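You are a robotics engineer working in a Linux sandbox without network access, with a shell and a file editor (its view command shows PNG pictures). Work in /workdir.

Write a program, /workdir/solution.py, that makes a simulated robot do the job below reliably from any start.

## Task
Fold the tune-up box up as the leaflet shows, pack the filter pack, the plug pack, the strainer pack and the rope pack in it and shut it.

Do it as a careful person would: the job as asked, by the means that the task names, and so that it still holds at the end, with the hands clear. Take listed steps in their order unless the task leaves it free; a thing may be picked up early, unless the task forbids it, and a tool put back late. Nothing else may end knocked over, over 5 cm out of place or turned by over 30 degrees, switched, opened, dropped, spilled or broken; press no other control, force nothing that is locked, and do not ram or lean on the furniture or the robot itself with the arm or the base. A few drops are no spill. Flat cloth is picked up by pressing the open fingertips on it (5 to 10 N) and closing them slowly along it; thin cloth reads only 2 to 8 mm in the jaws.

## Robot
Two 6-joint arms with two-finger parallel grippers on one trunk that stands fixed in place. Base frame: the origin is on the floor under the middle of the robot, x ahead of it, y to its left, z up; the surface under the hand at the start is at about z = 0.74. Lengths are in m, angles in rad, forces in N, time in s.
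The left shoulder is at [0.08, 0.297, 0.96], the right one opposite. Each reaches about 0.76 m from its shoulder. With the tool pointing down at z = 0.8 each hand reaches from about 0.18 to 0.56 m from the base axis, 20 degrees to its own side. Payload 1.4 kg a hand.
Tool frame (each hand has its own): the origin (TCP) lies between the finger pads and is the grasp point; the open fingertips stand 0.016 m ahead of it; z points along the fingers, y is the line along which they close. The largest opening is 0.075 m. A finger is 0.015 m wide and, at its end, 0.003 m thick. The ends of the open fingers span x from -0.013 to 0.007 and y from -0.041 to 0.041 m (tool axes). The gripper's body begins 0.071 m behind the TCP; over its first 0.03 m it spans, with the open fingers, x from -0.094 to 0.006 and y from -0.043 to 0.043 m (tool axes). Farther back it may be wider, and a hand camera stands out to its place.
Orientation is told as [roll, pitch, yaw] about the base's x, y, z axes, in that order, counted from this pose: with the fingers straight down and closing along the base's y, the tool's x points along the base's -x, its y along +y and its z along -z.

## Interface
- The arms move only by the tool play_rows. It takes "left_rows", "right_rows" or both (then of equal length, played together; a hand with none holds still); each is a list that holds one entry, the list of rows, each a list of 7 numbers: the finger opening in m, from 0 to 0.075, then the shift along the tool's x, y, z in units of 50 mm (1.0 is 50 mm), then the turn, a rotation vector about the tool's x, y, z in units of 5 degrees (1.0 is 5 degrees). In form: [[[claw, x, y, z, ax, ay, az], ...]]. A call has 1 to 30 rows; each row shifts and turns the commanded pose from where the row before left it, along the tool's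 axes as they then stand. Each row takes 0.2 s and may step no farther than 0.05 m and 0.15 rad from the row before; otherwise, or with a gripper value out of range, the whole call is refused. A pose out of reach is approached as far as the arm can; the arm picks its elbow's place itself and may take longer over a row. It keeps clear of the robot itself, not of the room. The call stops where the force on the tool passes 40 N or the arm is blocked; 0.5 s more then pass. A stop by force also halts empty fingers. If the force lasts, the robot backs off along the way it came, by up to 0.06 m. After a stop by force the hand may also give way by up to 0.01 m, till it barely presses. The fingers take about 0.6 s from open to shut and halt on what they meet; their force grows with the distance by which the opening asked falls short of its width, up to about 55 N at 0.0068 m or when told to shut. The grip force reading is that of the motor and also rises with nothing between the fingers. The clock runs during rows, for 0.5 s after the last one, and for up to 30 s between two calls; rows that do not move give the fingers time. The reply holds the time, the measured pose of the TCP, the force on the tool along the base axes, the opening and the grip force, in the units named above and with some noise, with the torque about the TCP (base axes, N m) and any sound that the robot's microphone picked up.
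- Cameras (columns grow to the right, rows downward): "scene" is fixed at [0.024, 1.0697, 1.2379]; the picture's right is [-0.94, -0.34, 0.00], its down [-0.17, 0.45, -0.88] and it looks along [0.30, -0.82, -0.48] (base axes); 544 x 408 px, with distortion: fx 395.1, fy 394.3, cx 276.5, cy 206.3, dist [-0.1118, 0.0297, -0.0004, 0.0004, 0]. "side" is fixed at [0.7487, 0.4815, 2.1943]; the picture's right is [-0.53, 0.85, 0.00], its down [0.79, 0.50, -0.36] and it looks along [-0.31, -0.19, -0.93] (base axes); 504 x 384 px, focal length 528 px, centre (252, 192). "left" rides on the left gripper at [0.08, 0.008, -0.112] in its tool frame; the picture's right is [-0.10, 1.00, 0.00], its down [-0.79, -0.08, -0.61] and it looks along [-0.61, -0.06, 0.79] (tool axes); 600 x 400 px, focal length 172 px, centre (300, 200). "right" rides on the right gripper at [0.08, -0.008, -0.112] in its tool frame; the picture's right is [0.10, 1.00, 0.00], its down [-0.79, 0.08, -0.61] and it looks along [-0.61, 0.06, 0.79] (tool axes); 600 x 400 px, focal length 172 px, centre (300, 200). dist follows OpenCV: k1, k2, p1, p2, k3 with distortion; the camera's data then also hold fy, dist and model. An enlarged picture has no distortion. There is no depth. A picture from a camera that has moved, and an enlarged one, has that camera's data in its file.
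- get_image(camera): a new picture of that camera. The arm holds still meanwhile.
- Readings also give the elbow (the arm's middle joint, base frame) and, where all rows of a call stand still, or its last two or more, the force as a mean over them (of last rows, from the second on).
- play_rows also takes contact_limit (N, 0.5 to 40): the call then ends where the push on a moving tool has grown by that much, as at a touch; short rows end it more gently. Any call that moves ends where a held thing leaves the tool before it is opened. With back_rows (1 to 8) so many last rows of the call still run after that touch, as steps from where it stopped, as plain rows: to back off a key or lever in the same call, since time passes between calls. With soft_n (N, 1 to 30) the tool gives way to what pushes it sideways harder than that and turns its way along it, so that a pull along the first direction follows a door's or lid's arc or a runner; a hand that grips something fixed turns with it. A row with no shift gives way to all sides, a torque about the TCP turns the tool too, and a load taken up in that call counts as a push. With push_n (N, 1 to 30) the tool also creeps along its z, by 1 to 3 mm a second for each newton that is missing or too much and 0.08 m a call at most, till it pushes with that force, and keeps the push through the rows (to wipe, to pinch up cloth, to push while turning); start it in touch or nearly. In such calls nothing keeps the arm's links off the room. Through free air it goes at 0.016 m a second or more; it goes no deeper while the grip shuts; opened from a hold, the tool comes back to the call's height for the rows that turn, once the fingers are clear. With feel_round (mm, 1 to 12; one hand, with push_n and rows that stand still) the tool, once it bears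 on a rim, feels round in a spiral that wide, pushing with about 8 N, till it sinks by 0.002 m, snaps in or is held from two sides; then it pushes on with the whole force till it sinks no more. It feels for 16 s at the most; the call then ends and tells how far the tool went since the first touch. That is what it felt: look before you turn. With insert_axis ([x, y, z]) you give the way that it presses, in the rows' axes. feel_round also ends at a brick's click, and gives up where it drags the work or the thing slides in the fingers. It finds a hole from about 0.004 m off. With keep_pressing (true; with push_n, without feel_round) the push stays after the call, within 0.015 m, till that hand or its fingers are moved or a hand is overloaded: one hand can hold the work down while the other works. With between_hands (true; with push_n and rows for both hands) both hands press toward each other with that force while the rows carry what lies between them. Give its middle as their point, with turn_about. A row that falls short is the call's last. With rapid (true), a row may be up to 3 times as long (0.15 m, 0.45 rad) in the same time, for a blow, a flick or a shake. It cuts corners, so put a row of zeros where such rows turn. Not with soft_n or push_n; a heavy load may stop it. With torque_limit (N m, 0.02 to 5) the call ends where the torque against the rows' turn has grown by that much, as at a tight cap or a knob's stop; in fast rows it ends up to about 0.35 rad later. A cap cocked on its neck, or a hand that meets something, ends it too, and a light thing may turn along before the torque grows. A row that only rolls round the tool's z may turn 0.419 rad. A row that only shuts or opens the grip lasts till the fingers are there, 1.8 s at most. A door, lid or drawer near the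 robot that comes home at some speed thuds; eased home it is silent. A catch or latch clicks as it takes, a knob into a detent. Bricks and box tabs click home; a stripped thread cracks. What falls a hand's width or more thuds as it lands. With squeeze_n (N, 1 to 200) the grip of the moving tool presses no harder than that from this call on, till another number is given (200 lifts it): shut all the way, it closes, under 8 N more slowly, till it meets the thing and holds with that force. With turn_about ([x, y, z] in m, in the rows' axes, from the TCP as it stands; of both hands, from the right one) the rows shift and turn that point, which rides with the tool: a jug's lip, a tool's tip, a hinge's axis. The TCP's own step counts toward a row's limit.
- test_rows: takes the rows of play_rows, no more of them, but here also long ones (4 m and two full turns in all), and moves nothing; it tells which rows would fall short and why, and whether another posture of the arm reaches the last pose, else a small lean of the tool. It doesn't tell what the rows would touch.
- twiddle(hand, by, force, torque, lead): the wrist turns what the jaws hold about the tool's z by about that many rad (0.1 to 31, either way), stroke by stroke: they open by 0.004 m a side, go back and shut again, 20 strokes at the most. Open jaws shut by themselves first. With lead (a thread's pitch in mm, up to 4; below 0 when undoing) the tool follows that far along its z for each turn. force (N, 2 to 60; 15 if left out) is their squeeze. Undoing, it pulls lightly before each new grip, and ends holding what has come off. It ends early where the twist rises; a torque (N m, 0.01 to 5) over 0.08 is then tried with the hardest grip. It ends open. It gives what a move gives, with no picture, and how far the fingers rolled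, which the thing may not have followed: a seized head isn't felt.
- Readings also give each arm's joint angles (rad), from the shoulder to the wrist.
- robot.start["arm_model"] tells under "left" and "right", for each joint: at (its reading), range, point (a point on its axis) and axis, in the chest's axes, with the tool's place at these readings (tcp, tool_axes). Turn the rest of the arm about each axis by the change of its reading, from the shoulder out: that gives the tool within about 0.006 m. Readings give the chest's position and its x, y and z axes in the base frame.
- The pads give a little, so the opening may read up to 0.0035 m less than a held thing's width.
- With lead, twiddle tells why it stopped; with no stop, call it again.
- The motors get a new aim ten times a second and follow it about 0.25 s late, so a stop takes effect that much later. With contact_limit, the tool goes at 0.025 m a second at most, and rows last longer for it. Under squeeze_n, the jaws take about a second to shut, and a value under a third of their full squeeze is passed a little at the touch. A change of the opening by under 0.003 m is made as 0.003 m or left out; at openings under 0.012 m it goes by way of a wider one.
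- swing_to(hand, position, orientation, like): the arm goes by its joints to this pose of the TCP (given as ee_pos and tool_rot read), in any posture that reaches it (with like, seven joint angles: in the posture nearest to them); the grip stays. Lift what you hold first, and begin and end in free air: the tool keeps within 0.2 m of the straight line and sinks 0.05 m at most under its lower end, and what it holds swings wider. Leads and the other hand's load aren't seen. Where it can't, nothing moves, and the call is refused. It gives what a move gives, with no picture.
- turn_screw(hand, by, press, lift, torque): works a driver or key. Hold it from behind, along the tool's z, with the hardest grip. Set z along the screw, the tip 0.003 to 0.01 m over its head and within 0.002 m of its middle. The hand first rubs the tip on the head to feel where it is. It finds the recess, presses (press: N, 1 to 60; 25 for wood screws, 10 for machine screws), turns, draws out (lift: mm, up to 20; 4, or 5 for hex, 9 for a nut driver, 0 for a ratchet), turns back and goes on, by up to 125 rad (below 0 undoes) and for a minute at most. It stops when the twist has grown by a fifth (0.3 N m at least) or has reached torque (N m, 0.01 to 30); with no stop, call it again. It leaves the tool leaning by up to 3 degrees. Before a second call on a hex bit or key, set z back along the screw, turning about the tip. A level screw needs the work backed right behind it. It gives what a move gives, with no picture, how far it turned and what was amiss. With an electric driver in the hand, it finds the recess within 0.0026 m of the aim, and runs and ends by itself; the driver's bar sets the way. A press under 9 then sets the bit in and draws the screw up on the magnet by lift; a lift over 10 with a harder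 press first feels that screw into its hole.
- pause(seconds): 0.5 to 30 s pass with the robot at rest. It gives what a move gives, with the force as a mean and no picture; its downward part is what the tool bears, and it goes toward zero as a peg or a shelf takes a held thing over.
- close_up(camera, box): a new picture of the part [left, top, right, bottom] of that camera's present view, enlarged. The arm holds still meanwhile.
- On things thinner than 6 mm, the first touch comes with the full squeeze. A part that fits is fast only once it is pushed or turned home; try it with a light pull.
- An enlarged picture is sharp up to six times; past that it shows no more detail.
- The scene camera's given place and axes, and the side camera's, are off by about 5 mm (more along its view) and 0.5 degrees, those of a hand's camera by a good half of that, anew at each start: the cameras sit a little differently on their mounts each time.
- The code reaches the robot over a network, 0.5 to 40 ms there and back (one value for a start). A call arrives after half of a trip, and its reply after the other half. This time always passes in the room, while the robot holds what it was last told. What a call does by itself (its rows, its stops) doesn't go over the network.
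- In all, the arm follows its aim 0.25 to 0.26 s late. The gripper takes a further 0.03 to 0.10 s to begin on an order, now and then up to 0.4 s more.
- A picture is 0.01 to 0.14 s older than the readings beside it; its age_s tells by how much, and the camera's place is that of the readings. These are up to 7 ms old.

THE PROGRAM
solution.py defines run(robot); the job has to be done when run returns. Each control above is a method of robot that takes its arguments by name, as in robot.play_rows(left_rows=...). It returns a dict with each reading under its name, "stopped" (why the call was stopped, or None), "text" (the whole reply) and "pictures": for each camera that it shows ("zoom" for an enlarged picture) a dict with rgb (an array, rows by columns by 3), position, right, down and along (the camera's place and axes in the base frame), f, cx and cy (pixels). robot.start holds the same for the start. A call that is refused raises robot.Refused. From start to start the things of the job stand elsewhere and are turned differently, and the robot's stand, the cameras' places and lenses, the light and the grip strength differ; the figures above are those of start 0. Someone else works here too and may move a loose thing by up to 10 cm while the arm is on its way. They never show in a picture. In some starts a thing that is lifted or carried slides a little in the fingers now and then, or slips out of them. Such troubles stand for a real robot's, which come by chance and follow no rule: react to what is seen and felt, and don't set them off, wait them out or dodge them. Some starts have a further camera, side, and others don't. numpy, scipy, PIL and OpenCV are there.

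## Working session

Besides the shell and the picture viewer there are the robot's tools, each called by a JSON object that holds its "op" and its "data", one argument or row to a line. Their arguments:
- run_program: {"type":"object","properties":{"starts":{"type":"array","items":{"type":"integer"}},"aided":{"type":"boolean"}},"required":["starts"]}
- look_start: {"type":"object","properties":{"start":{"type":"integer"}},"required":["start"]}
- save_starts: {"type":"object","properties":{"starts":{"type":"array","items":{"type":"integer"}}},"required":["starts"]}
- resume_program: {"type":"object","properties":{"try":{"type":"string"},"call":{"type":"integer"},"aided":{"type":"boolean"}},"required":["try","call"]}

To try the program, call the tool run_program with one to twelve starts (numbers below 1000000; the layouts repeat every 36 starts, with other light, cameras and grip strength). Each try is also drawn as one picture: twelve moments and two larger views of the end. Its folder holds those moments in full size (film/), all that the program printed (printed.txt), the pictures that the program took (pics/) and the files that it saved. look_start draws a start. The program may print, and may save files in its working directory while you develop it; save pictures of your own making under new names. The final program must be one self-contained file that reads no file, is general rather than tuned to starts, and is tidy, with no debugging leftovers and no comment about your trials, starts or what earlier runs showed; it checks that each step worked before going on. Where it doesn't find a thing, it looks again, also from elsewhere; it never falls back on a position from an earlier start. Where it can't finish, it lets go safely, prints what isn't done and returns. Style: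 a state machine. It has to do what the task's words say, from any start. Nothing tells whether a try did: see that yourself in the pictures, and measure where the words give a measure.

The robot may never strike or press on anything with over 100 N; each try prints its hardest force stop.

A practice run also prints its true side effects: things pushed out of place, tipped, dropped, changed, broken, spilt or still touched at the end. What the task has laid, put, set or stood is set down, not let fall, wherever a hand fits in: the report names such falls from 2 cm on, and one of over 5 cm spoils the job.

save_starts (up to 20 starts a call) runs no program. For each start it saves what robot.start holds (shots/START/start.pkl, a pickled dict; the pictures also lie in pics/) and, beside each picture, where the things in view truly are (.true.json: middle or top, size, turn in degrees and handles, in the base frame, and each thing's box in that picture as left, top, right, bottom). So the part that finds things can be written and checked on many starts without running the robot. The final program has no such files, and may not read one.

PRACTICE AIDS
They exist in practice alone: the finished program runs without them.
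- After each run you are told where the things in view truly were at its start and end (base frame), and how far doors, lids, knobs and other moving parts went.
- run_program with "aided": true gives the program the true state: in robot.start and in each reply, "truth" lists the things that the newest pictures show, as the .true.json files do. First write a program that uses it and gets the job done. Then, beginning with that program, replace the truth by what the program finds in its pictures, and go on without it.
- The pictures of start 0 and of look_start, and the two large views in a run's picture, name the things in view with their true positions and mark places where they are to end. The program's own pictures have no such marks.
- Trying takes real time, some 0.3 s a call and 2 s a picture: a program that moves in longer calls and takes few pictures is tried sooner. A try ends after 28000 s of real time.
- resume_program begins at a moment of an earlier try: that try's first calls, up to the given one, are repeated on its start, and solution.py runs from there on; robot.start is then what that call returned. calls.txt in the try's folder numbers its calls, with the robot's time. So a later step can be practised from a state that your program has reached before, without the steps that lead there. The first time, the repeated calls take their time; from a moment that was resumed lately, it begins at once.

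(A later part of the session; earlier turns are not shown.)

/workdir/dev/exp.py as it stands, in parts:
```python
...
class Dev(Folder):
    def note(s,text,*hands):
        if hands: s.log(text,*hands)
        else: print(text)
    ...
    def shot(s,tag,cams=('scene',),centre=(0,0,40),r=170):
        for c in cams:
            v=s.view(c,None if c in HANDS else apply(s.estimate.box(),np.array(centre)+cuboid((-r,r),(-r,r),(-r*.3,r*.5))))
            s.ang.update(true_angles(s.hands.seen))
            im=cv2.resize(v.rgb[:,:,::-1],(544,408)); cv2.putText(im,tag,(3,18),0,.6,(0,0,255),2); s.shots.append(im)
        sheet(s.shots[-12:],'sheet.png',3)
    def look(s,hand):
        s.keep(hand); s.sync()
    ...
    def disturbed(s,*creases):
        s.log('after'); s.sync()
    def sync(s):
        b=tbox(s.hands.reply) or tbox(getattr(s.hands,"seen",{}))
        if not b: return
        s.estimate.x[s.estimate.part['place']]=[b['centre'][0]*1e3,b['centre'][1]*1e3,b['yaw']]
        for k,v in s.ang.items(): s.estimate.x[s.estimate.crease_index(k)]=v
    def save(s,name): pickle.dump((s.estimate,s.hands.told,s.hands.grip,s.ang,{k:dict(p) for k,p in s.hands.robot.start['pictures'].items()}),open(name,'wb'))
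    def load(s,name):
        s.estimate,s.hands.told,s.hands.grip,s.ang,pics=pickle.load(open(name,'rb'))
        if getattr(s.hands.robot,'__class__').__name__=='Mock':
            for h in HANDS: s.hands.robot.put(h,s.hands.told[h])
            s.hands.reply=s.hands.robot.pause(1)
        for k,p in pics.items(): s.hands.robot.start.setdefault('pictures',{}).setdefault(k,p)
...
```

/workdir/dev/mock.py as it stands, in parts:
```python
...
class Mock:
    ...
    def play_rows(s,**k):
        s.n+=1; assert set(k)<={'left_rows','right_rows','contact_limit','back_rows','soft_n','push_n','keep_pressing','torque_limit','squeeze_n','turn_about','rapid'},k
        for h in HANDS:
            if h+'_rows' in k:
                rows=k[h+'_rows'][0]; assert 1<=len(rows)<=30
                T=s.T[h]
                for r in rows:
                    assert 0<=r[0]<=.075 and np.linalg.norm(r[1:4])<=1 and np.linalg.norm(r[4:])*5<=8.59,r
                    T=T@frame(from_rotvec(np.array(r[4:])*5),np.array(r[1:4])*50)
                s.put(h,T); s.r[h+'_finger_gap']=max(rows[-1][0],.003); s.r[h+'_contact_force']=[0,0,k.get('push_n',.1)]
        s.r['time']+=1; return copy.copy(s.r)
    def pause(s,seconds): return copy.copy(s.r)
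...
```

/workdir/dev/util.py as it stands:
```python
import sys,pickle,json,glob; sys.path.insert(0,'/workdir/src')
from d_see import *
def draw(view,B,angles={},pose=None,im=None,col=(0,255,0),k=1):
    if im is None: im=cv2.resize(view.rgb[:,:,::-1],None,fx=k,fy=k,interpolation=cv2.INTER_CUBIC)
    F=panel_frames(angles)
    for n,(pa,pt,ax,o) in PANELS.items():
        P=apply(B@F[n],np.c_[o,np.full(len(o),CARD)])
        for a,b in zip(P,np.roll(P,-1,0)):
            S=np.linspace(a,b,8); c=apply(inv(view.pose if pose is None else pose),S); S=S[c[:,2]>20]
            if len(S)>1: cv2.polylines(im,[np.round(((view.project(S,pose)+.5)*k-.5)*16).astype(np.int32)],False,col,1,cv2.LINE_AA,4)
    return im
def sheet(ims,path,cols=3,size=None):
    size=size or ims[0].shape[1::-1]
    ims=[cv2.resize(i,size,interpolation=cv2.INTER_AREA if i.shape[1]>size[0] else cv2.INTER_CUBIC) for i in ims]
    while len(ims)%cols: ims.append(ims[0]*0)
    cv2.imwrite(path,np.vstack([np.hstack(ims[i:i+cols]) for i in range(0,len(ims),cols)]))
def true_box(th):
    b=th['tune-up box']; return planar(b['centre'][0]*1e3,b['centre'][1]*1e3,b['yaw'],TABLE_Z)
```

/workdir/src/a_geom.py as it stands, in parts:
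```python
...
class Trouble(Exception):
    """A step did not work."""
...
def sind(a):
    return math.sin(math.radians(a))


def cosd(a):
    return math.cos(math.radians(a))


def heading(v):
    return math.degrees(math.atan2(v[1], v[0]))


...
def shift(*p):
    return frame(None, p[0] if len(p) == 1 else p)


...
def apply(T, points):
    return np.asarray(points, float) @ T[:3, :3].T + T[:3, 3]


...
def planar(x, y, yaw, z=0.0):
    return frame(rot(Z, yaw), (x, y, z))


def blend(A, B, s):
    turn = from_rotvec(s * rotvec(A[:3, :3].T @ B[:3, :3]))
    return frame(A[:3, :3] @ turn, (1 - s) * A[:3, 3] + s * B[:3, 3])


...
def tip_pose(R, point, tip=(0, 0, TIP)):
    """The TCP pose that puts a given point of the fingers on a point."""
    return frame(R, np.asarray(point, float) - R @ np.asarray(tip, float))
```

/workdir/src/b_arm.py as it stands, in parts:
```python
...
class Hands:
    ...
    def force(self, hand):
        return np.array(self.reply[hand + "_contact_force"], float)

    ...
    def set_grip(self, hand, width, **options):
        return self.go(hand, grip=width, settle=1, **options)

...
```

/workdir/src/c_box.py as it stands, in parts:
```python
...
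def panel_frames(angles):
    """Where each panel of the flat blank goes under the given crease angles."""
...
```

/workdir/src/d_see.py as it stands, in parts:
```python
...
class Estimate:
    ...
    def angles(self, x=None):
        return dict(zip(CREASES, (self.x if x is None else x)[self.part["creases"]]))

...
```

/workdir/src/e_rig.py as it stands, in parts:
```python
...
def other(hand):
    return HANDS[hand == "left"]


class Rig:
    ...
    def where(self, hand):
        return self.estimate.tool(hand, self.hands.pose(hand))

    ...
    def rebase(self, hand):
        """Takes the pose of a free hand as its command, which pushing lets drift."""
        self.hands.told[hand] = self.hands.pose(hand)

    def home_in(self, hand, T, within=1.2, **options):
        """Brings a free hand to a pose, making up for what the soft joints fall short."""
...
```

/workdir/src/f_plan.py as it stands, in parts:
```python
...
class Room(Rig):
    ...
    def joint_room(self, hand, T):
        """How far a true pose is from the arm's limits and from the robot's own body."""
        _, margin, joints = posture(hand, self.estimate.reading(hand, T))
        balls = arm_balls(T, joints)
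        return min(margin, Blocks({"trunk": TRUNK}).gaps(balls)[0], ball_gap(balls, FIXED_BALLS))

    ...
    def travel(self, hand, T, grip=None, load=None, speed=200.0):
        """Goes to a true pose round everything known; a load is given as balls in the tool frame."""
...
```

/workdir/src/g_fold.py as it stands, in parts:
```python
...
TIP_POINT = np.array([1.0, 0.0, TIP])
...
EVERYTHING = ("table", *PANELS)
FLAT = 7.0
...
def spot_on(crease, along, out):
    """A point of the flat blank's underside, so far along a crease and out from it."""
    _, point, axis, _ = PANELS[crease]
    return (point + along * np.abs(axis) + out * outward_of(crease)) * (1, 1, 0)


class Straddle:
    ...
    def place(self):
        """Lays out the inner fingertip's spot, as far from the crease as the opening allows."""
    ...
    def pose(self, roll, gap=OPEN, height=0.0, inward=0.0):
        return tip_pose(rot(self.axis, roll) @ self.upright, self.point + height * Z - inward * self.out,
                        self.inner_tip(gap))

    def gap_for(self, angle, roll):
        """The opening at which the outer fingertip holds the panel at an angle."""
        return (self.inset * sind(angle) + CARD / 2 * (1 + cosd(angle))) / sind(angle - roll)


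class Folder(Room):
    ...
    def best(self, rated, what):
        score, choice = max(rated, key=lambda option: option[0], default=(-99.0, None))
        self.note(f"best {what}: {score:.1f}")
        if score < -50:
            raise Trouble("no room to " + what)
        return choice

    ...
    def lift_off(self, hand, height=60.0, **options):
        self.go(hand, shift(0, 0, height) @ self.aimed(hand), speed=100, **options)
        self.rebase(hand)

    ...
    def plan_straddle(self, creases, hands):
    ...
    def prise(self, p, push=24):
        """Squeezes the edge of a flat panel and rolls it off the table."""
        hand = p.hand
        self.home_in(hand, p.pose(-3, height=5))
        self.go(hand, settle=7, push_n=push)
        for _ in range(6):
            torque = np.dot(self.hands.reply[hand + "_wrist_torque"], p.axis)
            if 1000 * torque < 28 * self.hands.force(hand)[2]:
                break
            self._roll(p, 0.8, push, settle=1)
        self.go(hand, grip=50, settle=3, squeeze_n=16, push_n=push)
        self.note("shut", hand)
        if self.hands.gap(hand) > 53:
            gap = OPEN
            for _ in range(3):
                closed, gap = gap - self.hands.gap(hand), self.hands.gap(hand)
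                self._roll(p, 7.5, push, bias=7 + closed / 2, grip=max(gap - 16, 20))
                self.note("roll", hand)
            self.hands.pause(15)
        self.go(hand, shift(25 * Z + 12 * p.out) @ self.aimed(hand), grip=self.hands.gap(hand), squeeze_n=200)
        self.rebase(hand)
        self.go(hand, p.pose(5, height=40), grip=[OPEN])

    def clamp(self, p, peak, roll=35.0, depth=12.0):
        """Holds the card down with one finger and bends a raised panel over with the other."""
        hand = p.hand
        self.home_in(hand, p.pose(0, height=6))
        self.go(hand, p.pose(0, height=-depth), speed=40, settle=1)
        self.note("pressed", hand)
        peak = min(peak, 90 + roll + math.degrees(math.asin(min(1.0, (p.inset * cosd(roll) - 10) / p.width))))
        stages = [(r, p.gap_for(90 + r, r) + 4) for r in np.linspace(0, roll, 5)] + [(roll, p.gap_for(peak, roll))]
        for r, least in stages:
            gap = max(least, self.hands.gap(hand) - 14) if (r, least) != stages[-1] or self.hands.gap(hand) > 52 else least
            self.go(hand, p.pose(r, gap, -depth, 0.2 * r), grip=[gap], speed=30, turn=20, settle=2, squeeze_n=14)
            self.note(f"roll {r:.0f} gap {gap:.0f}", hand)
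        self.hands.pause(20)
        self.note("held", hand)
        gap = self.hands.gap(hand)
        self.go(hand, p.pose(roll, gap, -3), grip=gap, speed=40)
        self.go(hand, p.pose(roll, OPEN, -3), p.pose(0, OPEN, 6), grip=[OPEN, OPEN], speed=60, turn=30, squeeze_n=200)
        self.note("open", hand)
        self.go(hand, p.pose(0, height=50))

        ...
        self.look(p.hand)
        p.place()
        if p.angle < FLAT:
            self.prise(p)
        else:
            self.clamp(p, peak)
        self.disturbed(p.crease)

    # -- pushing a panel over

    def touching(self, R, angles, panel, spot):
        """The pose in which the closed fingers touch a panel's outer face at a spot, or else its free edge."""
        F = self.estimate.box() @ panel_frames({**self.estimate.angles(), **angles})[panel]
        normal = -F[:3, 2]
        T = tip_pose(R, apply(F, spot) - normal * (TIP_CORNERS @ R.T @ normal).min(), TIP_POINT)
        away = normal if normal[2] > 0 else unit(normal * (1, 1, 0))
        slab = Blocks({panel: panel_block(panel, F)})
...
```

```bash
cd /workdir; tail -2 runs/031_start21/calls.txt | cut -c1-200; ls -la --time-style=full-iso runs/031_start21 | head -20; python3 - <<'E'
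s=open('src/g_fold.py').read()
a=s.index('    def clamp(self'); b=s.index('    # -- pushing a panel over')
s=s[:a]+'''    def clamp(self, p, peak, push=18):
        """Holds the card down with one finger and bends a raised panel over with the other."""
        hand, roll = p.hand, 28.0 if p.angle < 30 else 35.0
        self.home_in(hand, p.pose(0, height=5))
        self.go(hand, settle=5, push_n=push)
        self.note("pressed", hand)
        peak = min(peak, 90 + roll + math.degrees(math.asin(min(1.0, (p.inset * cosd(roll) - 8) / p.width))))
        stages = [(r, p.gap_for(90 + r, r) + 4) for r in np.linspace(0, roll, 5)[1:]]
        for r, least in stages + [(roll, p.gap_for(peak, roll))] * 2:
            gap = max(least, self.hands.gap(hand) - 15)
            self.go(hand, p.pose(r, gap, 5, 0.25 * r), grip=[gap], speed=30, turn=20, settle=2, squeeze_n=10, push_n=push)
            self.note(f"roll {r:.0f} gap {gap:.0f}", hand)
        self.hands.pause(20)
        self.note("held", hand)
        gap = self.hands.gap(hand)
        self.rebase(hand)
        self.go(hand, p.pose(roll, gap, 4), grip=gap, speed=40)
        self.rebase(hand)
        self.go(hand, p.pose(roll, OPEN, 5), p.pose(0, OPEN, 8), p.pose(0, height=60), speed=70, squeeze_n=200)

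    def stroke(self, p, peak):
        self.travel(p.hand, p.pose(0, height=max(40, p.width * sind(p.angle) + 12)), grip=OPEN)
        self.look(p.hand)
        p.place()
        if p.angle < FLAT:
            self.prise(p)
        else:
            self.clamp(p, peak)
        self.disturbed(p.crease)

    def fold_up(self, crease, least, peak, hands=HANDS):
        """Bends a panel over, again and again, until it stays at the least angle."""
        p = self.plan_straddle([crease], hands)
        for _ in range(8):
            p.place()
            if p.angle >= least:
                return
            self.stroke(p, peak)
            peak += 8 * (p.angle > 60)
        raise Trouble(f"the {crease} does not stay up")

    # -- moving the blank

    def drag(self, hand, crease, goal):
        """Takes a raised side wall by its faces and slides the blank to a new place."""
        box, blocks, rated = self.estimate.box(), self.blocks(), []
        for along, side, pitch in itertools.product((-40, 0, 40), (-1, 1), (-20, 0, 20)):
            point = apply(panel_frames(self.estimate.angles())[crease], spot_on(crease, along, 25) + CARD / 2 * Z)
            grasp = tip_pose(aim(-Z, side * Y) @ rot(Y, pitch), point, TIP_POINT)
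            ease = min(self.ease(hand, [box @ grasp], 30, EVERYTHING, blocks),
                       *(self.joint_room(hand, blend(box, goal, s) @ grasp) - 5 for s in (0.5, 1)))
            rated.append((ease - 0.1 * abs(pitch) if ease >= 0 else -99, grasp))
        grasp = self.best(rated, "take hold of the blank")
        self.travel(hand, shift(0, 0, 45) @ box @ grasp, grip=36)
        self.home_in(hand, box @ grasp, within=2)
        self.set_grip(hand, 0, squeeze_n=25)
        self.note("gripped", hand)
        self.go(hand, *[blend(box, goal, s) @ grasp for s in np.linspace(0, 1, 6)[1:]], speed=90, turn=20, settle=2)
        self.note("dragged", hand)
        arrived = self.where(hand) @ inv(grasp)
        self.estimate.x[self.estimate.part["place"]] = *arrived[:2, 3], heading(arrived[:, 0])
        self.set_grip(hand, 30, squeeze_n=200)
        self.lift_off(hand)
        self.disturbed(crease)

'''+s[b:]
s=s.replace("""self.go(hand, p.pose(roll, OPEN, 5), p.pose(0, OPEN, 8), p.pose(0, height=60), speed=70, squeeze_n=200)""","""self.go(hand, p.pose(roll, OPEN, 5), p.pose(0, OPEN, 8), p.pose(0, height=60), grip=[OPEN] * 3, speed=70,
                squeeze_n=200)""")
open('src/g_fold.py','w').write(s)
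E
cp runs/031_start21/a.pkl dev/a31.pkl
cat > solution.py <<'E'
import sys; sys.path.insert(0,'/workdir/dev')
from exp import *
def run(robot):
  try: go(robot)
  except Trouble as e: print(e)
def go(robot):
    R=Dev(robot); R.load('/workdir/dev/a31.pkl'); E=R.estimate; H=R.hands
    R.sync()
    R.drag('left','near side',planar(385,40,0,740))
    R.fold_up('near side',84,155,['left'])
    R.fold_up('far side',84,155,['left'])
    R.shot('end'); R.save('a.pkl')
E
python3 dev/mock.py | tail -3
```

```text
115 202.2 s play_rows
116 202.2 s close_up
total 19008
drwxr-xr-x  4 agent agent    4096 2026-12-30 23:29:58.991174108 +0000 .
drwxr-xr-x 33 agent agent    4096 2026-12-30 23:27:15.123167197 +0000 ..
-rw-r--r--  1 agent agent 2782891 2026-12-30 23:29:47.127909140 +0000 a.pkl
-rw-r--r--  1 agent agent    2298 1970-01-01 00:00:00.000000000 +0000 calls.txt
drwxr-xr-x  2 agent agent    4096 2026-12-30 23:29:58.907174105 +0000 film
-rw-r--r--  1 agent agent 1540706 1970-01-01 00:00:00.000000000 +0000 film.png
drwxr-xr-x  2 agent agent    4096 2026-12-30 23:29:47.043422169 +0000 pics
-rw-r--r--  1 agent agent    2779 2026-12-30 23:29:46.239173570 +0000 printed.txt
-rw-r--r--  1 agent agent  307281 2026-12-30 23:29:47.123173608 +0000 sheet.png
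-rw-r--r--  1 agent agent     533 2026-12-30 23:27:15.129959743 +0000 solution.py
-rw-r--r--  1 agent agent 3698107 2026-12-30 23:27:22.543941085 +0000 v001.pkl
-rw-r--r--  1 agent agent 3698107 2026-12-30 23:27:52.213943287 +0000 v002.pkl
-rw-r--r--  1 agent agent 3698107 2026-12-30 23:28:29.740575818 +0000 v003.pkl
-rw-r--r--  1 agent agent 3698107 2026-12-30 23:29:11.749942896 +0000 v004.pkl
best take hold of the blank: 15.0
Traceback (most recent call last):
  File "/workdir/dev/mock.py", line 36, in <module>
    m=Mock(); runpy.run_path('/workdir/solution.py')['run'](m); print('calls',m.n)
              ~~~~~~~~~~~~~~~~~~~~~~~~~~~~~~~~~~~~~~~~~~~~~^^^
  File "/workdir/solution.py", line 4, in run
    try: go(robot)
         ~~^^^^^^^
  File "/workdir/solution.py", line 9, in go
    R.drag('left','near side',planar(385,40,0,740))
    ~~~~~~^^^^^^^^^^^^^^^^^^^^^^^^^^^^^^^^^^^^^^^^^
  File "/workdir/src/g_fold.py", line 229, in drag
    self.set_grip(hand, 0, squeeze_n=25)
    ^^^^^^^^^^^^^
AttributeError: 'Dev' object has no attribute 'set_grip'
```

```bash
cd /workdir; sed -i 's/self\.set_grip(hand/self.hands.set_grip(hand/; s/self.hands.pause(20)/self.hands.pause(12 if p.angle > 45 else 6)/; s/self.hands.pause(15)/self.hands.pause(4)/' src/g_fold.py; python3 dev/mock.py | tail -3
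```

```text
after 
the near side does not stay up
calls 94
```

{"op": "resume_program", "data": {
  "try": "031_start21",
  "call": 116,
  "aided": true
}}

```text
start 21: the program ran to its end; ended at 476 s after 134 calls; force stops 12, the hardest at 63 N; side effects: kit box is still touched; picture: runs/032_start21/film.png
truly, at the start (base frame, m): tune-up box middle [0.462, 0.039, 0.741], turned -1.0 degrees; filter pack middle [0.372, -0.276, 0.753], turned 173.0 degrees; tune-up box inside top [0.462, 0.041, 0.743], turned -1.0 degrees; plug pack middle [0.489, -0.223, 0.752], turned 16.0 degrees; strainer pack middle [0.621, -0.353, 0.754], turned 8.0 degrees; rope pack middle [0.631, -0.236, 0.752], turned -141.0 degrees; tune-up box left side middle [0.339, 0.042, 0.741], turned to 0.0 degrees (shut 90.0, open 0.0); tune-up box left front ear middle [0.337, -0.071, 0.741], turned to -0.0 degrees (shut 90.0, open 0.0); tune-up box left back ear middle [0.341, 0.154, 0.741], turned to 0.0 degrees (shut 90.0, open 0.0); tune-up box front wall middle [0.46, -0.074, 0.741], turned to -0.0 degrees (shut 90.0, open 0.0); tune-up box back wall middle [0.464, 0.153, 0.741], turned to -0.0 degrees (shut 90.0, open 0.0); tune-up box wall top middle [0.459, -0.104, 0.741], turned to -0.0 degrees (shut 90.0, open 0.0); tune-up box left lid wing middle [0.354, 0.266, 0.741], turned to 0.0 degrees (shut 90.0, open 0.0); tune-up box inner wall middle [0.459, -0.133, 0.741], turned to -0.0 degrees (shut 90.0, open 0.0); tune-up box lid middle [0.466, 0.261, 0.741], turned to 0.0 degrees (shut 90.0, open 0.0); tune-up box right side middle [0.585, 0.037, 0.741], turned to 0.0 degrees (shut 90.0, open 0.0)
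truly, at the end (base frame, m): tune-up box middle [0.382, 0.023, 0.741], turned 6.0 degrees; filter pack middle [0.372, -0.276, 0.753], turned 173.0 degrees; tune-up box inside top [0.381, 0.024, 0.743], turned 6.0 degrees; plug pack middle [0.489, -0.223, 0.752], turned 16.0 degrees; strainer pack middle [0.621, -0.353, 0.754], turned 8.0 degrees; rope pack middle [0.631, -0.236, 0.752], turned -141.0 degrees; tune-up box left side middle [0.281, 0.011, 0.768], turned to 80.0 degrees (shut 90.0, open 0.0); tune-up box left back ear middle [0.268, 0.123, 0.767], turned to -1.3 degrees (shut 90.0, open 0.0); tune-up box left front ear middle [0.293, -0.1, 0.767], turned to -1.3 degrees (shut 90.0, open 0.0); tune-up box back wall middle [0.369, 0.135, 0.741], turned to 0.0 degrees (shut 90.0, open 0.0); tune-up box front wall middle [0.394, -0.09, 0.742], turned to 0.0 degrees (shut 90.0, open 0.0); tune-up box wall top middle [0.398, -0.119, 0.742], turned to -0.0 degrees (shut 90.0, open 0.0); tune-up box inner wall middle [0.401, -0.149, 0.742], turned to -0.0 degrees (shut 90.0, open 0.0); tune-up box left lid wing middle [0.244, 0.233, 0.742], turned to 0.0 degrees (shut 90.0, open 0.0); tune-up box right side middle [0.504, 0.037, 0.742], turned to 0.0 degrees (shut 90.0, open 0.0); tune-up box lid middle [0.357, 0.243, 0.742], turned to -0.0 degrees (shut 90.0, open 0.0)
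truly, parts that move: tune-up box left side turns from 90 (shut) to 0 (open) degrees: 0 at the start, 0 to 135.4 on the way, 80 at the end; tune-up box left front ear turns from 90 (shut) to 0 (open) degrees: -0 at the start, -2.2 to -0 on the way, -1.3 at the end; tune-up box left back ear turns from 90 (shut) to 0 (open) degrees: 0 at the start, -2.2 to 0 on the way, -1.3 at the end; tune-up box front wall turns from 90 (shut) to 0 (open) degrees: -0 at the start, -0 to 0.1 on the way, 0 at the end; tune-up box back wall turns from 90 (shut) to 0 (open) degrees: -0 at the start, -0 to 0.1 on the way, 0 at the end; tune-up box wall top turns from 90 (shut) to 0 (open) degrees: -0 at the start, -0 to -0 on the way, -0 at the end; tune-up box left lid wing turns from 90 (shut) to 0 (open) degrees: 0 at the start, 0 to 0 on the way, 0 at the end; tune-up box inner wall turns from 90 (shut) to 0 (open) degrees: -0 at the start, -0 to -0 on the way, -0 at the end
-1 nBE=-1 box=384,31,4 | l -87,7,5 F=-4,5,20 g=74.5/0N
roll 9 gap 60 nS=88 nFE=-1 nBE=-1 box=384,30,4 | l -79,6,10 F=-1,5,18 g=59.2/0N
roll 18 gap 48 nS=105 nFE=-1 nBE=-1 box=383,30,4 | l -73,5,13 F=1,4,20 g=49.3/0N
roll 26 gap 45 nS=114 nFE=-1 nBE=-1 box=383,29,4 | l -70,5,16 F=4,4,20 g=46.2/0N
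roll 35 gap 42 nS=124 nFE=-1 nBE=-1 box=378,26,5 | l -71,1,18 F=5,3,16 g=39.9/0N
roll 35 gap 25 nS=135 nFE=-2 nBE=-2 box=376,25,5 | l -77,-1,14 F=-0,2,12 g=22.7/2N
roll 35 gap 20 nS=135 nFE=-2 nBE=-2 box=376,25,5 | l -81,-1,12 F=5,3,16 g=20.3/1N
held nS=135 nFE=-2 nBE=-2 box=376,25,5 | l -81,-1,12 F=5,3,17 g=20.3/2N
   !! stopped in row 7 (left hand): the force on the tool passed its limit at 56 N (the readings are from after the stop); the commanded pose is now the mea
after nS=80 nFE=-1 nBE=-1 box=382,27,5
pressed nS=80 nFE=-1 nBE=-1 box=383,28,5 | l -88,7,6 F=-3,5,19 g=74.5/0N
roll 9 gap 60 nS=89 nFE=-1 nBE=-1 box=382,27,5 | l -79,6,10 F=-1,5,18 g=58.1/0N
roll 18 gap 48 nS=106 nFE=-1 nBE=-1 box=382,27,5 | l -73,6,13 F=0,4,20 g=48.6/0N
roll 26 gap 45 nS=115 nFE=-1 nBE=-1 box=382,27,5 | l -70,5,16 F=3,4,18 g=45.5/0N
roll 35 gap 42 nS=120 nFE=-1 nBE=-1 box=377,24,6 | l -75,1,19 F=3,2,12 g=40.9/0N
roll 35 gap 26 nS=134 nFE=-1 nBE=-1 box=377,23,6 | l -74,-1,14 F=4,5,17 g=25.9/0N
roll 35 gap 20 nS=135 nFE=-2 nBE=-2 box=376,23,6 | l -80,-1,12 F=5,3,17 g=19.6/1N
held nS=135 nFE=-2 nBE=-2 box=376,23,6 | l -80,-2,12 F=4,4,16 g=19.6/1N
   !! stopped in row 7 (left hand): the force on the tool passed its limit at 63 N (the readings are from after the stop); the commanded pose is now the mea
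after nS=80 nFE=-1 nBE=-1 box=381,26,6
pressed nS=80 nFE=-1 nBE=-1 box=382,26,6 | l -87,7,6 F=-4,5,20 g=74.5/0N
roll 9 gap 60 nS=89 nFE=-1 nBE=-1 box=381,25,6 | l -79,6,10 F=-0,5,18 g=58.4/0N
roll 18 gap 48 nS=106 nFE=-1 nBE=-1 box=381,25,6 | l -73,6,13 F=1,5,20 g=49.0/0N
roll 26 gap 45 nS=115 nFE=-1 nBE=-1 box=381,25,6 | l -70,5,16 F=4,5,20 g=45.8/0N
roll 35 gap 42 nS=125 nFE=-1 nBE=-1 box=375,20,6 | l -73,-0,18 F=4,3,13 g=39.2/0N
roll 35 gap 24 nS=135 nFE=-2 nBE=-2 box=374,19,7 | l -78,-2,14 F=-2,4,11 g=22.4/2N
roll 35 gap 20 nS=135 nFE=-2 nBE=-2 box=374,19,7 | l -82,-3,12 F=3,4,17 g=19.2/1N
held nS=135 nFE=-2 nBE=-2 box=373,19,7 | l -83,-3,12 F=3,3,17 g=19.2/0N
   !! stopped in row 7 (left hand): the force on the tool passed its limit at 54 N (the readings are from after the stop); the commanded pose is now the mea
after nS=80 nFE=-1 nBE=-1 box=382,23,6
the near side does not stay up
```

```bash
cd /workdir; head -32 runs/032_start21/printed.txt | cut -c1-140; cat > /tmp/v.py <<'E'
import cv2,sys,glob,numpy as np
r=sys.argv[1]
fs=sorted(glob.glob(f'runs/{r}/film/*'));print(fs)
E
python3 /tmp/v.py 032_start21
```

```text
best take hold of the blank: 15.0
gripped nS=89 box=465,41,1 | l -101,-40,25 F=2,-3,2 g=2.4/26N
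dragged nS=87 box=390,40,0 | l -180,-39,26 F=2,-2,3 g=2.4/26N
after nS=76 box=390,40,0
best fold the near side: 9.0
pressed nS=76 box=390,40,0 | l -90,5,5 F=-6,3,19 g=74.5/0N
roll 9 gap 60 nS=84 box=390,40,0 | l -81,5,10 F=-3,2,20 g=58.1/0N
roll 18 gap 48 nS=103 box=390,40,0 | l -75,3,13 F=-1,4,22 g=47.9/0N
roll 26 gap 45 nS=112 box=390,40,0 | l -72,2,16 F=3,3,20 g=44.8/0N
roll 35 gap 42 nS=120 box=390,40,0 | l -68,2,17 F=5,2,19 g=41.6/0N
roll 35 gap 27 nS=134 box=389,39,0 | l -69,2,13 F=3,2,15 g=26.6/1N
roll 35 gap 22 nS=134 nFE=-1 nBE=-1 box=389,39,0 | l -75,1,11 F=7,3,18 g=20.3/0N
held nS=129 nFE=-1 nBE=-1 box=388,39,0 | l -77,1,12 F=3,1,18 g=22.4/0N
   !! stopped in row 7 (left hand): the force on the tool passed its limit at 48 N (the readings are from after the stop); the commanded pos
after nS=78 nFE=-1 nBE=-1 box=387,40,0
pressed nS=78 nFE=-1 nBE=-1 box=388,40,0 | l -86,7,5 F=-3,5,18 g=74.5/0N
roll 9 gap 60 nS=90 nFE=-1 nBE=-1 box=388,39,0 | l -78,6,10 F=1,3,18 g=58.4/0N
roll 18 gap 48 nS=106 nFE=-1 nBE=-1 box=387,39,0 | l -72,5,13 F=4,3,21 g=49.3/0N
roll 26 gap 45 nS=115 nFE=-1 nBE=-1 box=387,39,0 | l -70,5,16 F=3,4,19 g=46.5/0N
roll 35 gap 42 nS=124 nFE=-1 nBE=-1 box=380,35,1 | l -73,-0,18 F=3,3,16 g=40.3/0N
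roll 35 gap 25 nS=135 nFE=-2 nBE=-2 box=377,34,1 | l -80,-2,14 F=1,1,12 g=23.1/2N
roll 35 gap 20 nS=134 nFE=-2 nBE=-1 box=377,34,1 | l -83,-3,12 F=8,3,19 g=20.3/0N
held nS=134 nFE=-2 nBE=-1 box=377,34,1 | l -84,-3,12 F=5,2,18 g=19.9/0N
   !! stopped in row 7 (left hand): the force on the tool passed its limit at 51 N (the readings are from after the stop); the commanded pos
after nS=80 nFE=-1 nBE=-1 box=385,38,1
pressed nS=80 nFE=-1 nBE=-1 box=386,38,1 | l -86,6,5 F=-2,6,19 g=74.9/0N
roll 9 gap 60 nS=89 nFE=-1 nBE=-1 box=385,37,1 | l -78,5,10 F=-1,5,20 g=59.5/0N
roll 18 gap 48 nS=110 nFE=-1 nBE=-1 box=385,37,1 | l -72,4,13 F=1,5,20 g=47.6/2N
roll 26 gap 45 nS=117 nFE=-1 nBE=-1 box=385,37,1 | l -69,4,15 F=4,5,20 g=44.4/1N
roll 35 gap 42 nS=124 nFE=-1 nBE=-1 box=377,33,2 | l -73,-0,19 F=6,2,16 g=41.3/0N
roll 35 gap 26 nS=135 nFE=-2 nBE=-2 box=376,32,2 | l -77,-2,15 F=4,2,14 g=26.6/1N
roll 35 gap 20 nS=134 nFE=-1 nBE=-1 box=375,32,2 | l -84,-3,12 F=7,2,14 g=19.9/0N
['runs/032_start21/film/00_39s.png', 'runs/032_start21/film/01_51s.png', 'runs/032_start21/film/02_89s.png', 'runs/032_start21/film/03_121s.png', 'runs/032_start21/film/04_160s.png', 'runs/032_start21/film/05_198s.png', 'runs/032_start21/film/06_244s.png', 'runs/032_start21/film/07_277s.png', 'runs/032_start21/film/08_326s.png', 'runs/032_start21/film/09_374s.png', 'runs/032_start21/film/10_439s.png', 'runs/032_start21/film/11_476s.png']
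```

View /workdir/runs/032_start21/film.png

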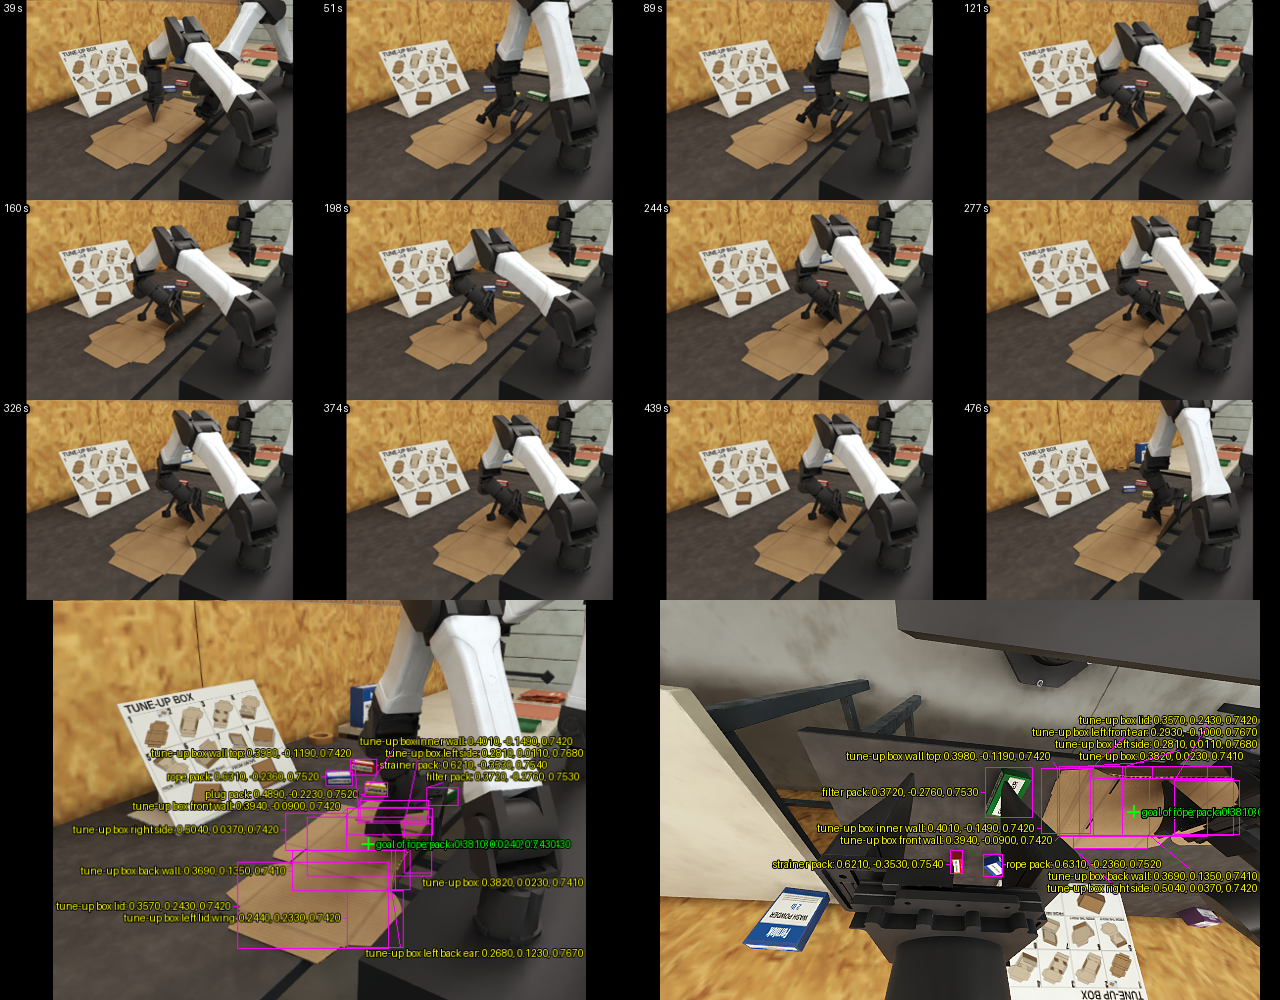

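```bash
cd /workdir; python3 - <<'E'
s=open('src/g_fold.py').read()
a=s.index('    def clamp(self'); b=s.index('    def stroke(self')
s=s[:a]+'''    def bear_down(self, hand, T, force=14.0):
        """Lowers a fingertip from just above a pose until it presses; returns how far below the pose it aims."""
        depth = 3.0
        for _ in range(6):
            self.go(hand, shift(0, 0, -depth) @ T, speed=40, settle=2)
            held_back, felt = self.where(hand)[2, 3] - T[2, 3] + depth, self.hands.force(hand)[2]
            if held_back > 2.5 and felt > 0.8 * force:
                return depth
            depth += np.clip((force - felt) / 3.5, 1.5, 4.0)
        raise Trouble("the fingertip finds nothing to press on")

    def clamp(self, p, peak):
        """Holds the card down with one finger and bends a raised panel over with the other."""
        hand, roll = p.hand, 28.0 if p.angle < 30 else 35.0
        self.home_in(hand, p.pose(0, height=5), within=2)
        depth = self.bear_down(hand, p.pose(0))
        self.note(f"pressed {depth:.0f}", hand)
        peak = min(peak, 90 + roll + math.degrees(math.asin(min(1.0, (p.inset * cosd(roll) - 8) / p.width))))
        stages = [(r, p.gap_for(90 + r, r) + 4) for r in np.linspace(0, roll, 5)[1:]]
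        for r, least in stages + [(roll, p.gap_for(peak, roll))] * 2:
            gap = max(least, self.hands.gap(hand) - 15)
            self.go(hand, p.pose(r, gap, -depth - 0.2 * r, 0.25 * r), grip=[gap], speed=40, turn=25, settle=1,
                    squeeze_n=10)
            self.note(f"roll {r:.0f} gap {gap:.0f}", hand)
        self.hands.pause(10 if p.angle > 45 else 5)
        self.note("held", hand)
        gap = self.hands.gap(hand)
        self.go(hand, p.pose(roll, gap, -1), p.pose(roll, OPEN, 3), p.pose(10, OPEN, 10), p.pose(0, height=60),
                grip=[gap, OPEN, OPEN, OPEN], speed=80, squeeze_n=200)

'''+s[b:]
s=s.replace("for _ in range(8):\n            p.place()","for _ in range(5):\n            p.place()")
open('src/g_fold.py','w').write(s)
E
sed -i "s/s.r\[h+'_contact_force'\]=\[0,0,k.get('push_n',.1)\]/s.r[h+'_contact_force']=[0,0,k.get('push_n',20)]/" dev/mock.py
cat >> dev/exp.py <<'E'
_bd=Folder.bear_down
def bd(s,*a,**k): return 5. if getattr(s.hands.robot,'mock',0) is True else _bd(s,*a,**k)
Dev.bear_down=bd
E
python3 dev/mock.py | tail -3
```

```text
after 
the near side does not stay up
calls 51
```

{"op": "resume_program", "data": {
  "try": "031_start21",
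  "call": 116,
  "aided": true
}}

```text
start 21: the program ran to its end; ended at 338 s after 70 calls; force stops 0; side effects: none; picture: runs/033_start21/film.png
truly, at the start (base frame, m): tune-up box middle [0.462, 0.039, 0.741], turned -1.0 degrees; filter pack middle [0.372, -0.276, 0.753], turned 173.0 degrees; tune-up box inside top [0.462, 0.041, 0.743], turned -1.0 degrees; plug pack middle [0.489, -0.223, 0.752], turned 16.0 degrees; strainer pack middle [0.621, -0.353, 0.754], turned 8.0 degrees; rope pack middle [0.631, -0.236, 0.752], turned -141.0 degrees; tune-up box left side middle [0.339, 0.042, 0.741], turned to 0.0 degrees (shut 90.0, open 0.0); tune-up box left front ear middle [0.337, -0.071, 0.741], turned to -0.0 degrees (shut 90.0, open 0.0); tune-up box left back ear middle [0.341, 0.154, 0.741], turned to 0.0 degrees (shut 90.0, open 0.0); tune-up box front wall middle [0.46, -0.074, 0.741], turned to -0.0 degrees (shut 90.0, open 0.0); tune-up box back wall middle [0.464, 0.153, 0.741], turned to -0.0 degrees (shut 90.0, open 0.0); tune-up box wall top middle [0.459, -0.104, 0.741], turned to -0.0 degrees (shut 90.0, open 0.0); tune-up box left lid wing middle [0.354, 0.266, 0.741], turned to 0.0 degrees (shut 90.0, open 0.0); tune-up box inner wall middle [0.459, -0.133, 0.741], turned to -0.0 degrees (shut 90.0, open 0.0); tune-up box lid middle [0.466, 0.261, 0.741], turned to 0.0 degrees (shut 90.0, open 0.0); tune-up box right side middle [0.585, 0.037, 0.741], turned to 0.0 degrees (shut 90.0, open 0.0)
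truly, at the end (base frame, m): tune-up box middle [0.409, 0.045, 0.742], turned 1.0 degrees; filter pack middle [0.372, -0.276, 0.753], turned 173.0 degrees; tune-up box inside top [0.409, 0.047, 0.743], turned 1.0 degrees; plug pack middle [0.489, -0.223, 0.752], turned 16.0 degrees; strainer pack middle [0.621, -0.353, 0.754], turned 8.0 degrees; rope pack middle [0.631, -0.236, 0.752], turned -141.0 degrees; tune-up box left side middle [0.308, 0.043, 0.768], turned to 80.8 degrees (shut 90.0, open 0.0); tune-up box left back ear middle [0.305, 0.155, 0.768], turned to -1.2 degrees (shut 90.0, open 0.0); tune-up box left front ear middle [0.31, -0.07, 0.768], turned to -1.2 degrees (shut 90.0, open 0.0); tune-up box back wall middle [0.406, 0.158, 0.741], turned to -0.0 degrees (shut 90.0, open 0.0); tune-up box front wall middle [0.411, -0.068, 0.742], turned to 0.0 degrees (shut 90.0, open 0.0); tune-up box wall top middle [0.412, -0.098, 0.742], turned to 0.0 degrees (shut 90.0, open 0.0); tune-up box inner wall middle [0.413, -0.128, 0.742], turned to -0.0 degrees (shut 90.0, open 0.0); tune-up box left lid wing middle [0.291, 0.267, 0.742], turned to 0.0 degrees (shut 90.0, open 0.0); tune-up box right side middle [0.532, 0.048, 0.742], turned to 0.0 degrees (shut 90.0, open 0.0); tune-up box lid middle [0.404, 0.266, 0.741], turned to 0.0 degrees (shut 90.0, open 0.0)
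truly, parts that move: tune-up box left side turns from 90 (shut) to 0 (open) degrees: 0 at the start, 0 to 136.3 on the way, 80.8 at the end; tune-up box left front ear turns from 90 (shut) to 0 (open) degrees: -0 at the start, -2.4 to -0 on the way, -1.2 at the end; tune-up box left back ear turns from 90 (shut) to 0 (open) degrees: 0 at the start, -2.4 to 0 on the way, -1.2 at the end; tune-up box front wall turns from 90 (shut) to 0 (open) degrees: -0 at the start, -0 to 0.1 on the way, 0 at the end; tune-up box back wall turns from 90 (shut) to 0 (open) degrees: -0 at the start, -0 to -0 on the way, -0 at the end; tune-up box wall top turns from 90 (shut) to 0 (open) degrees: -0 at the start, -0 to -0 on the way, 0 at the end; tune-up box left lid wing turns from 90 (shut) to 0 (open) degrees: 0 at the start, 0 to 0 on the way, 0 at the end; tune-up box inner wall turns from 90 (shut) to 0 (open) degrees: -0 at the start, -0 to -0 on the way, -0 at the end
 gap 42 nS=121 nFE=-1 nBE=-1 box=389,40,0 | l -66,4,18 F=2,1,16 g=41.6/0N
roll 35 gap 27 nS=135 nFE=-1 nBE=-1 box=388,40,0 | l -66,4,14 F=4,0,14 g=27.6/2N
   !! stopped in row 2 (left hand): the held thing left the tool; the commanded pose is now the measured one
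roll 35 gap 20 nS=126 nFE=-1 nBE=-1 box=389,40,0 | l -77,5,21 F=1,1,2 g=19.6/1N
held nS=126 nFE=-1 nBE=-1 box=389,40,0 | l -77,5,20 F=-0,-1,2 g=19.6/1N
after nS=80 nFE=-1 nBE=-1 box=392,41,0
pressed 3 nS=80 nFE=-1 nBE=-1 box=392,41,0 | l -88,7,5 F=-7,4,25 g=74.5/0N
roll 9 gap 60 nS=83 nFE=-1 nBE=-1 box=392,41,0 | l -81,6,10 F=-4,3,23 g=60.2/0N
roll 18 gap 48 nS=102 nFE=-1 nBE=-1 box=392,41,0 | l -75,5,13 F=-0,2,20 g=50.0/0N
roll 26 gap 45 nS=112 nFE=-1 nBE=-1 box=392,41,0 | l -71,5,16 F=5,0,18 g=46.5/0N
roll 35 gap 42 nS=122 nFE=-1 nBE=-1 box=392,40,0 | l -66,4,18 F=3,1,13 g=40.3/0N
roll 35 gap 25 nS=135 nFE=-2 nBE=-2 box=391,40,0 | l -67,5,14 F=-2,1,10 g=26.2/2N
roll 35 gap 20 nS=136 nFE=-2 nBE=-2 box=391,40,0 | l -69,6,14 F=-4,1,6 g=21.0/3N
held nS=136 nFE=-2 nBE=-2 box=391,40,0 | l -69,6,14 F=-3,2,7 g=21.3/3N
after nS=81 nFE=-1 nBE=-1 box=397,42,0
pressed 3 nS=81 nFE=-1 nBE=-1 box=397,42,0 | l -89,6,4 F=-9,6,27 g=74.5/0N
roll 9 gap 60 nS=85 nFE=-1 nBE=-1 box=397,42,0 | l -80,5,9 F=-4,3,26 g=59.5/0N
roll 18 gap 48 nS=104 nFE=-1 nBE=-1 box=397,42,0 | l -74,4,13 F=-0,4,24 g=49.3/0N
roll 26 gap 45 nS=113 nFE=-1 nBE=-1 box=397,42,0 | l -70,4,15 F=2,2,20 g=45.8/0N
roll 35 gap 42 nS=122 nFE=-1 nBE=-1 box=397,42,0 | l -66,4,17 F=4,2,17 g=41.6/0N
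roll 35 gap 27 nS=135 nFE=-2 nBE=-2 box=396,42,0 | l -66,5,14 F=1,2,13 g=26.9/2N
roll 35 gap 20 nS=136 nFE=-2 nBE=-2 box=396,42,0 | l -70,6,13 F=-6,2,9 g=19.6/3N
held nS=136 nFE=-2 nBE=-2 box=396,42,0 | l -70,6,13 F=-3,2,7 g=19.6/3N
after nS=81 nFE=-1 nBE=-1 box=403,43,1
pressed 3 nS=81 nFE=-1 nBE=-1 box=403,43,1 | l -88,5,5 F=-6,4,23 g=74.5/0N
roll 9 gap 60 nS=84 nFE=-1 nBE=-1 box=403,43,1 | l -80,5,9 F=-4,3,21 g=60.2/0N
roll 18 gap 48 nS=103 nFE=-1 nBE=-1 box=403,43,1 | l -73,4,13 F=-0,2,20 g=50.0/0N
roll 26 gap 45 nS=113 nFE=-1 nBE=-1 box=403,43,1 | l -69,4,16 F=3,-1,18 g=46.5/0N
roll 35 gap 42 nS=120 nFE=-1 nBE=-1 box=403,43,1 | l -66,3,18 F=2,1,14 g=43.4/0N
roll 35 gap 28 nS=133 nFE=-1 nBE=-1 box=403,43,1 | l -64,4,15 F=1,2,14 g=31.5/1N
roll 35 gap 20 nS=136 nFE=-2 nBE=-2 box=403,43,1 | l -68,5,13 F=-3,2,6 g=21.0/2N
held nS=136 nFE=-2 nBE=-2 box=403,43,1 | l -69,6,13 F=-4,-0,7 g=18.5/3N
after nS=81 nFE=-1 nBE=-1 box=409,45,1
the near side does not stay up
```

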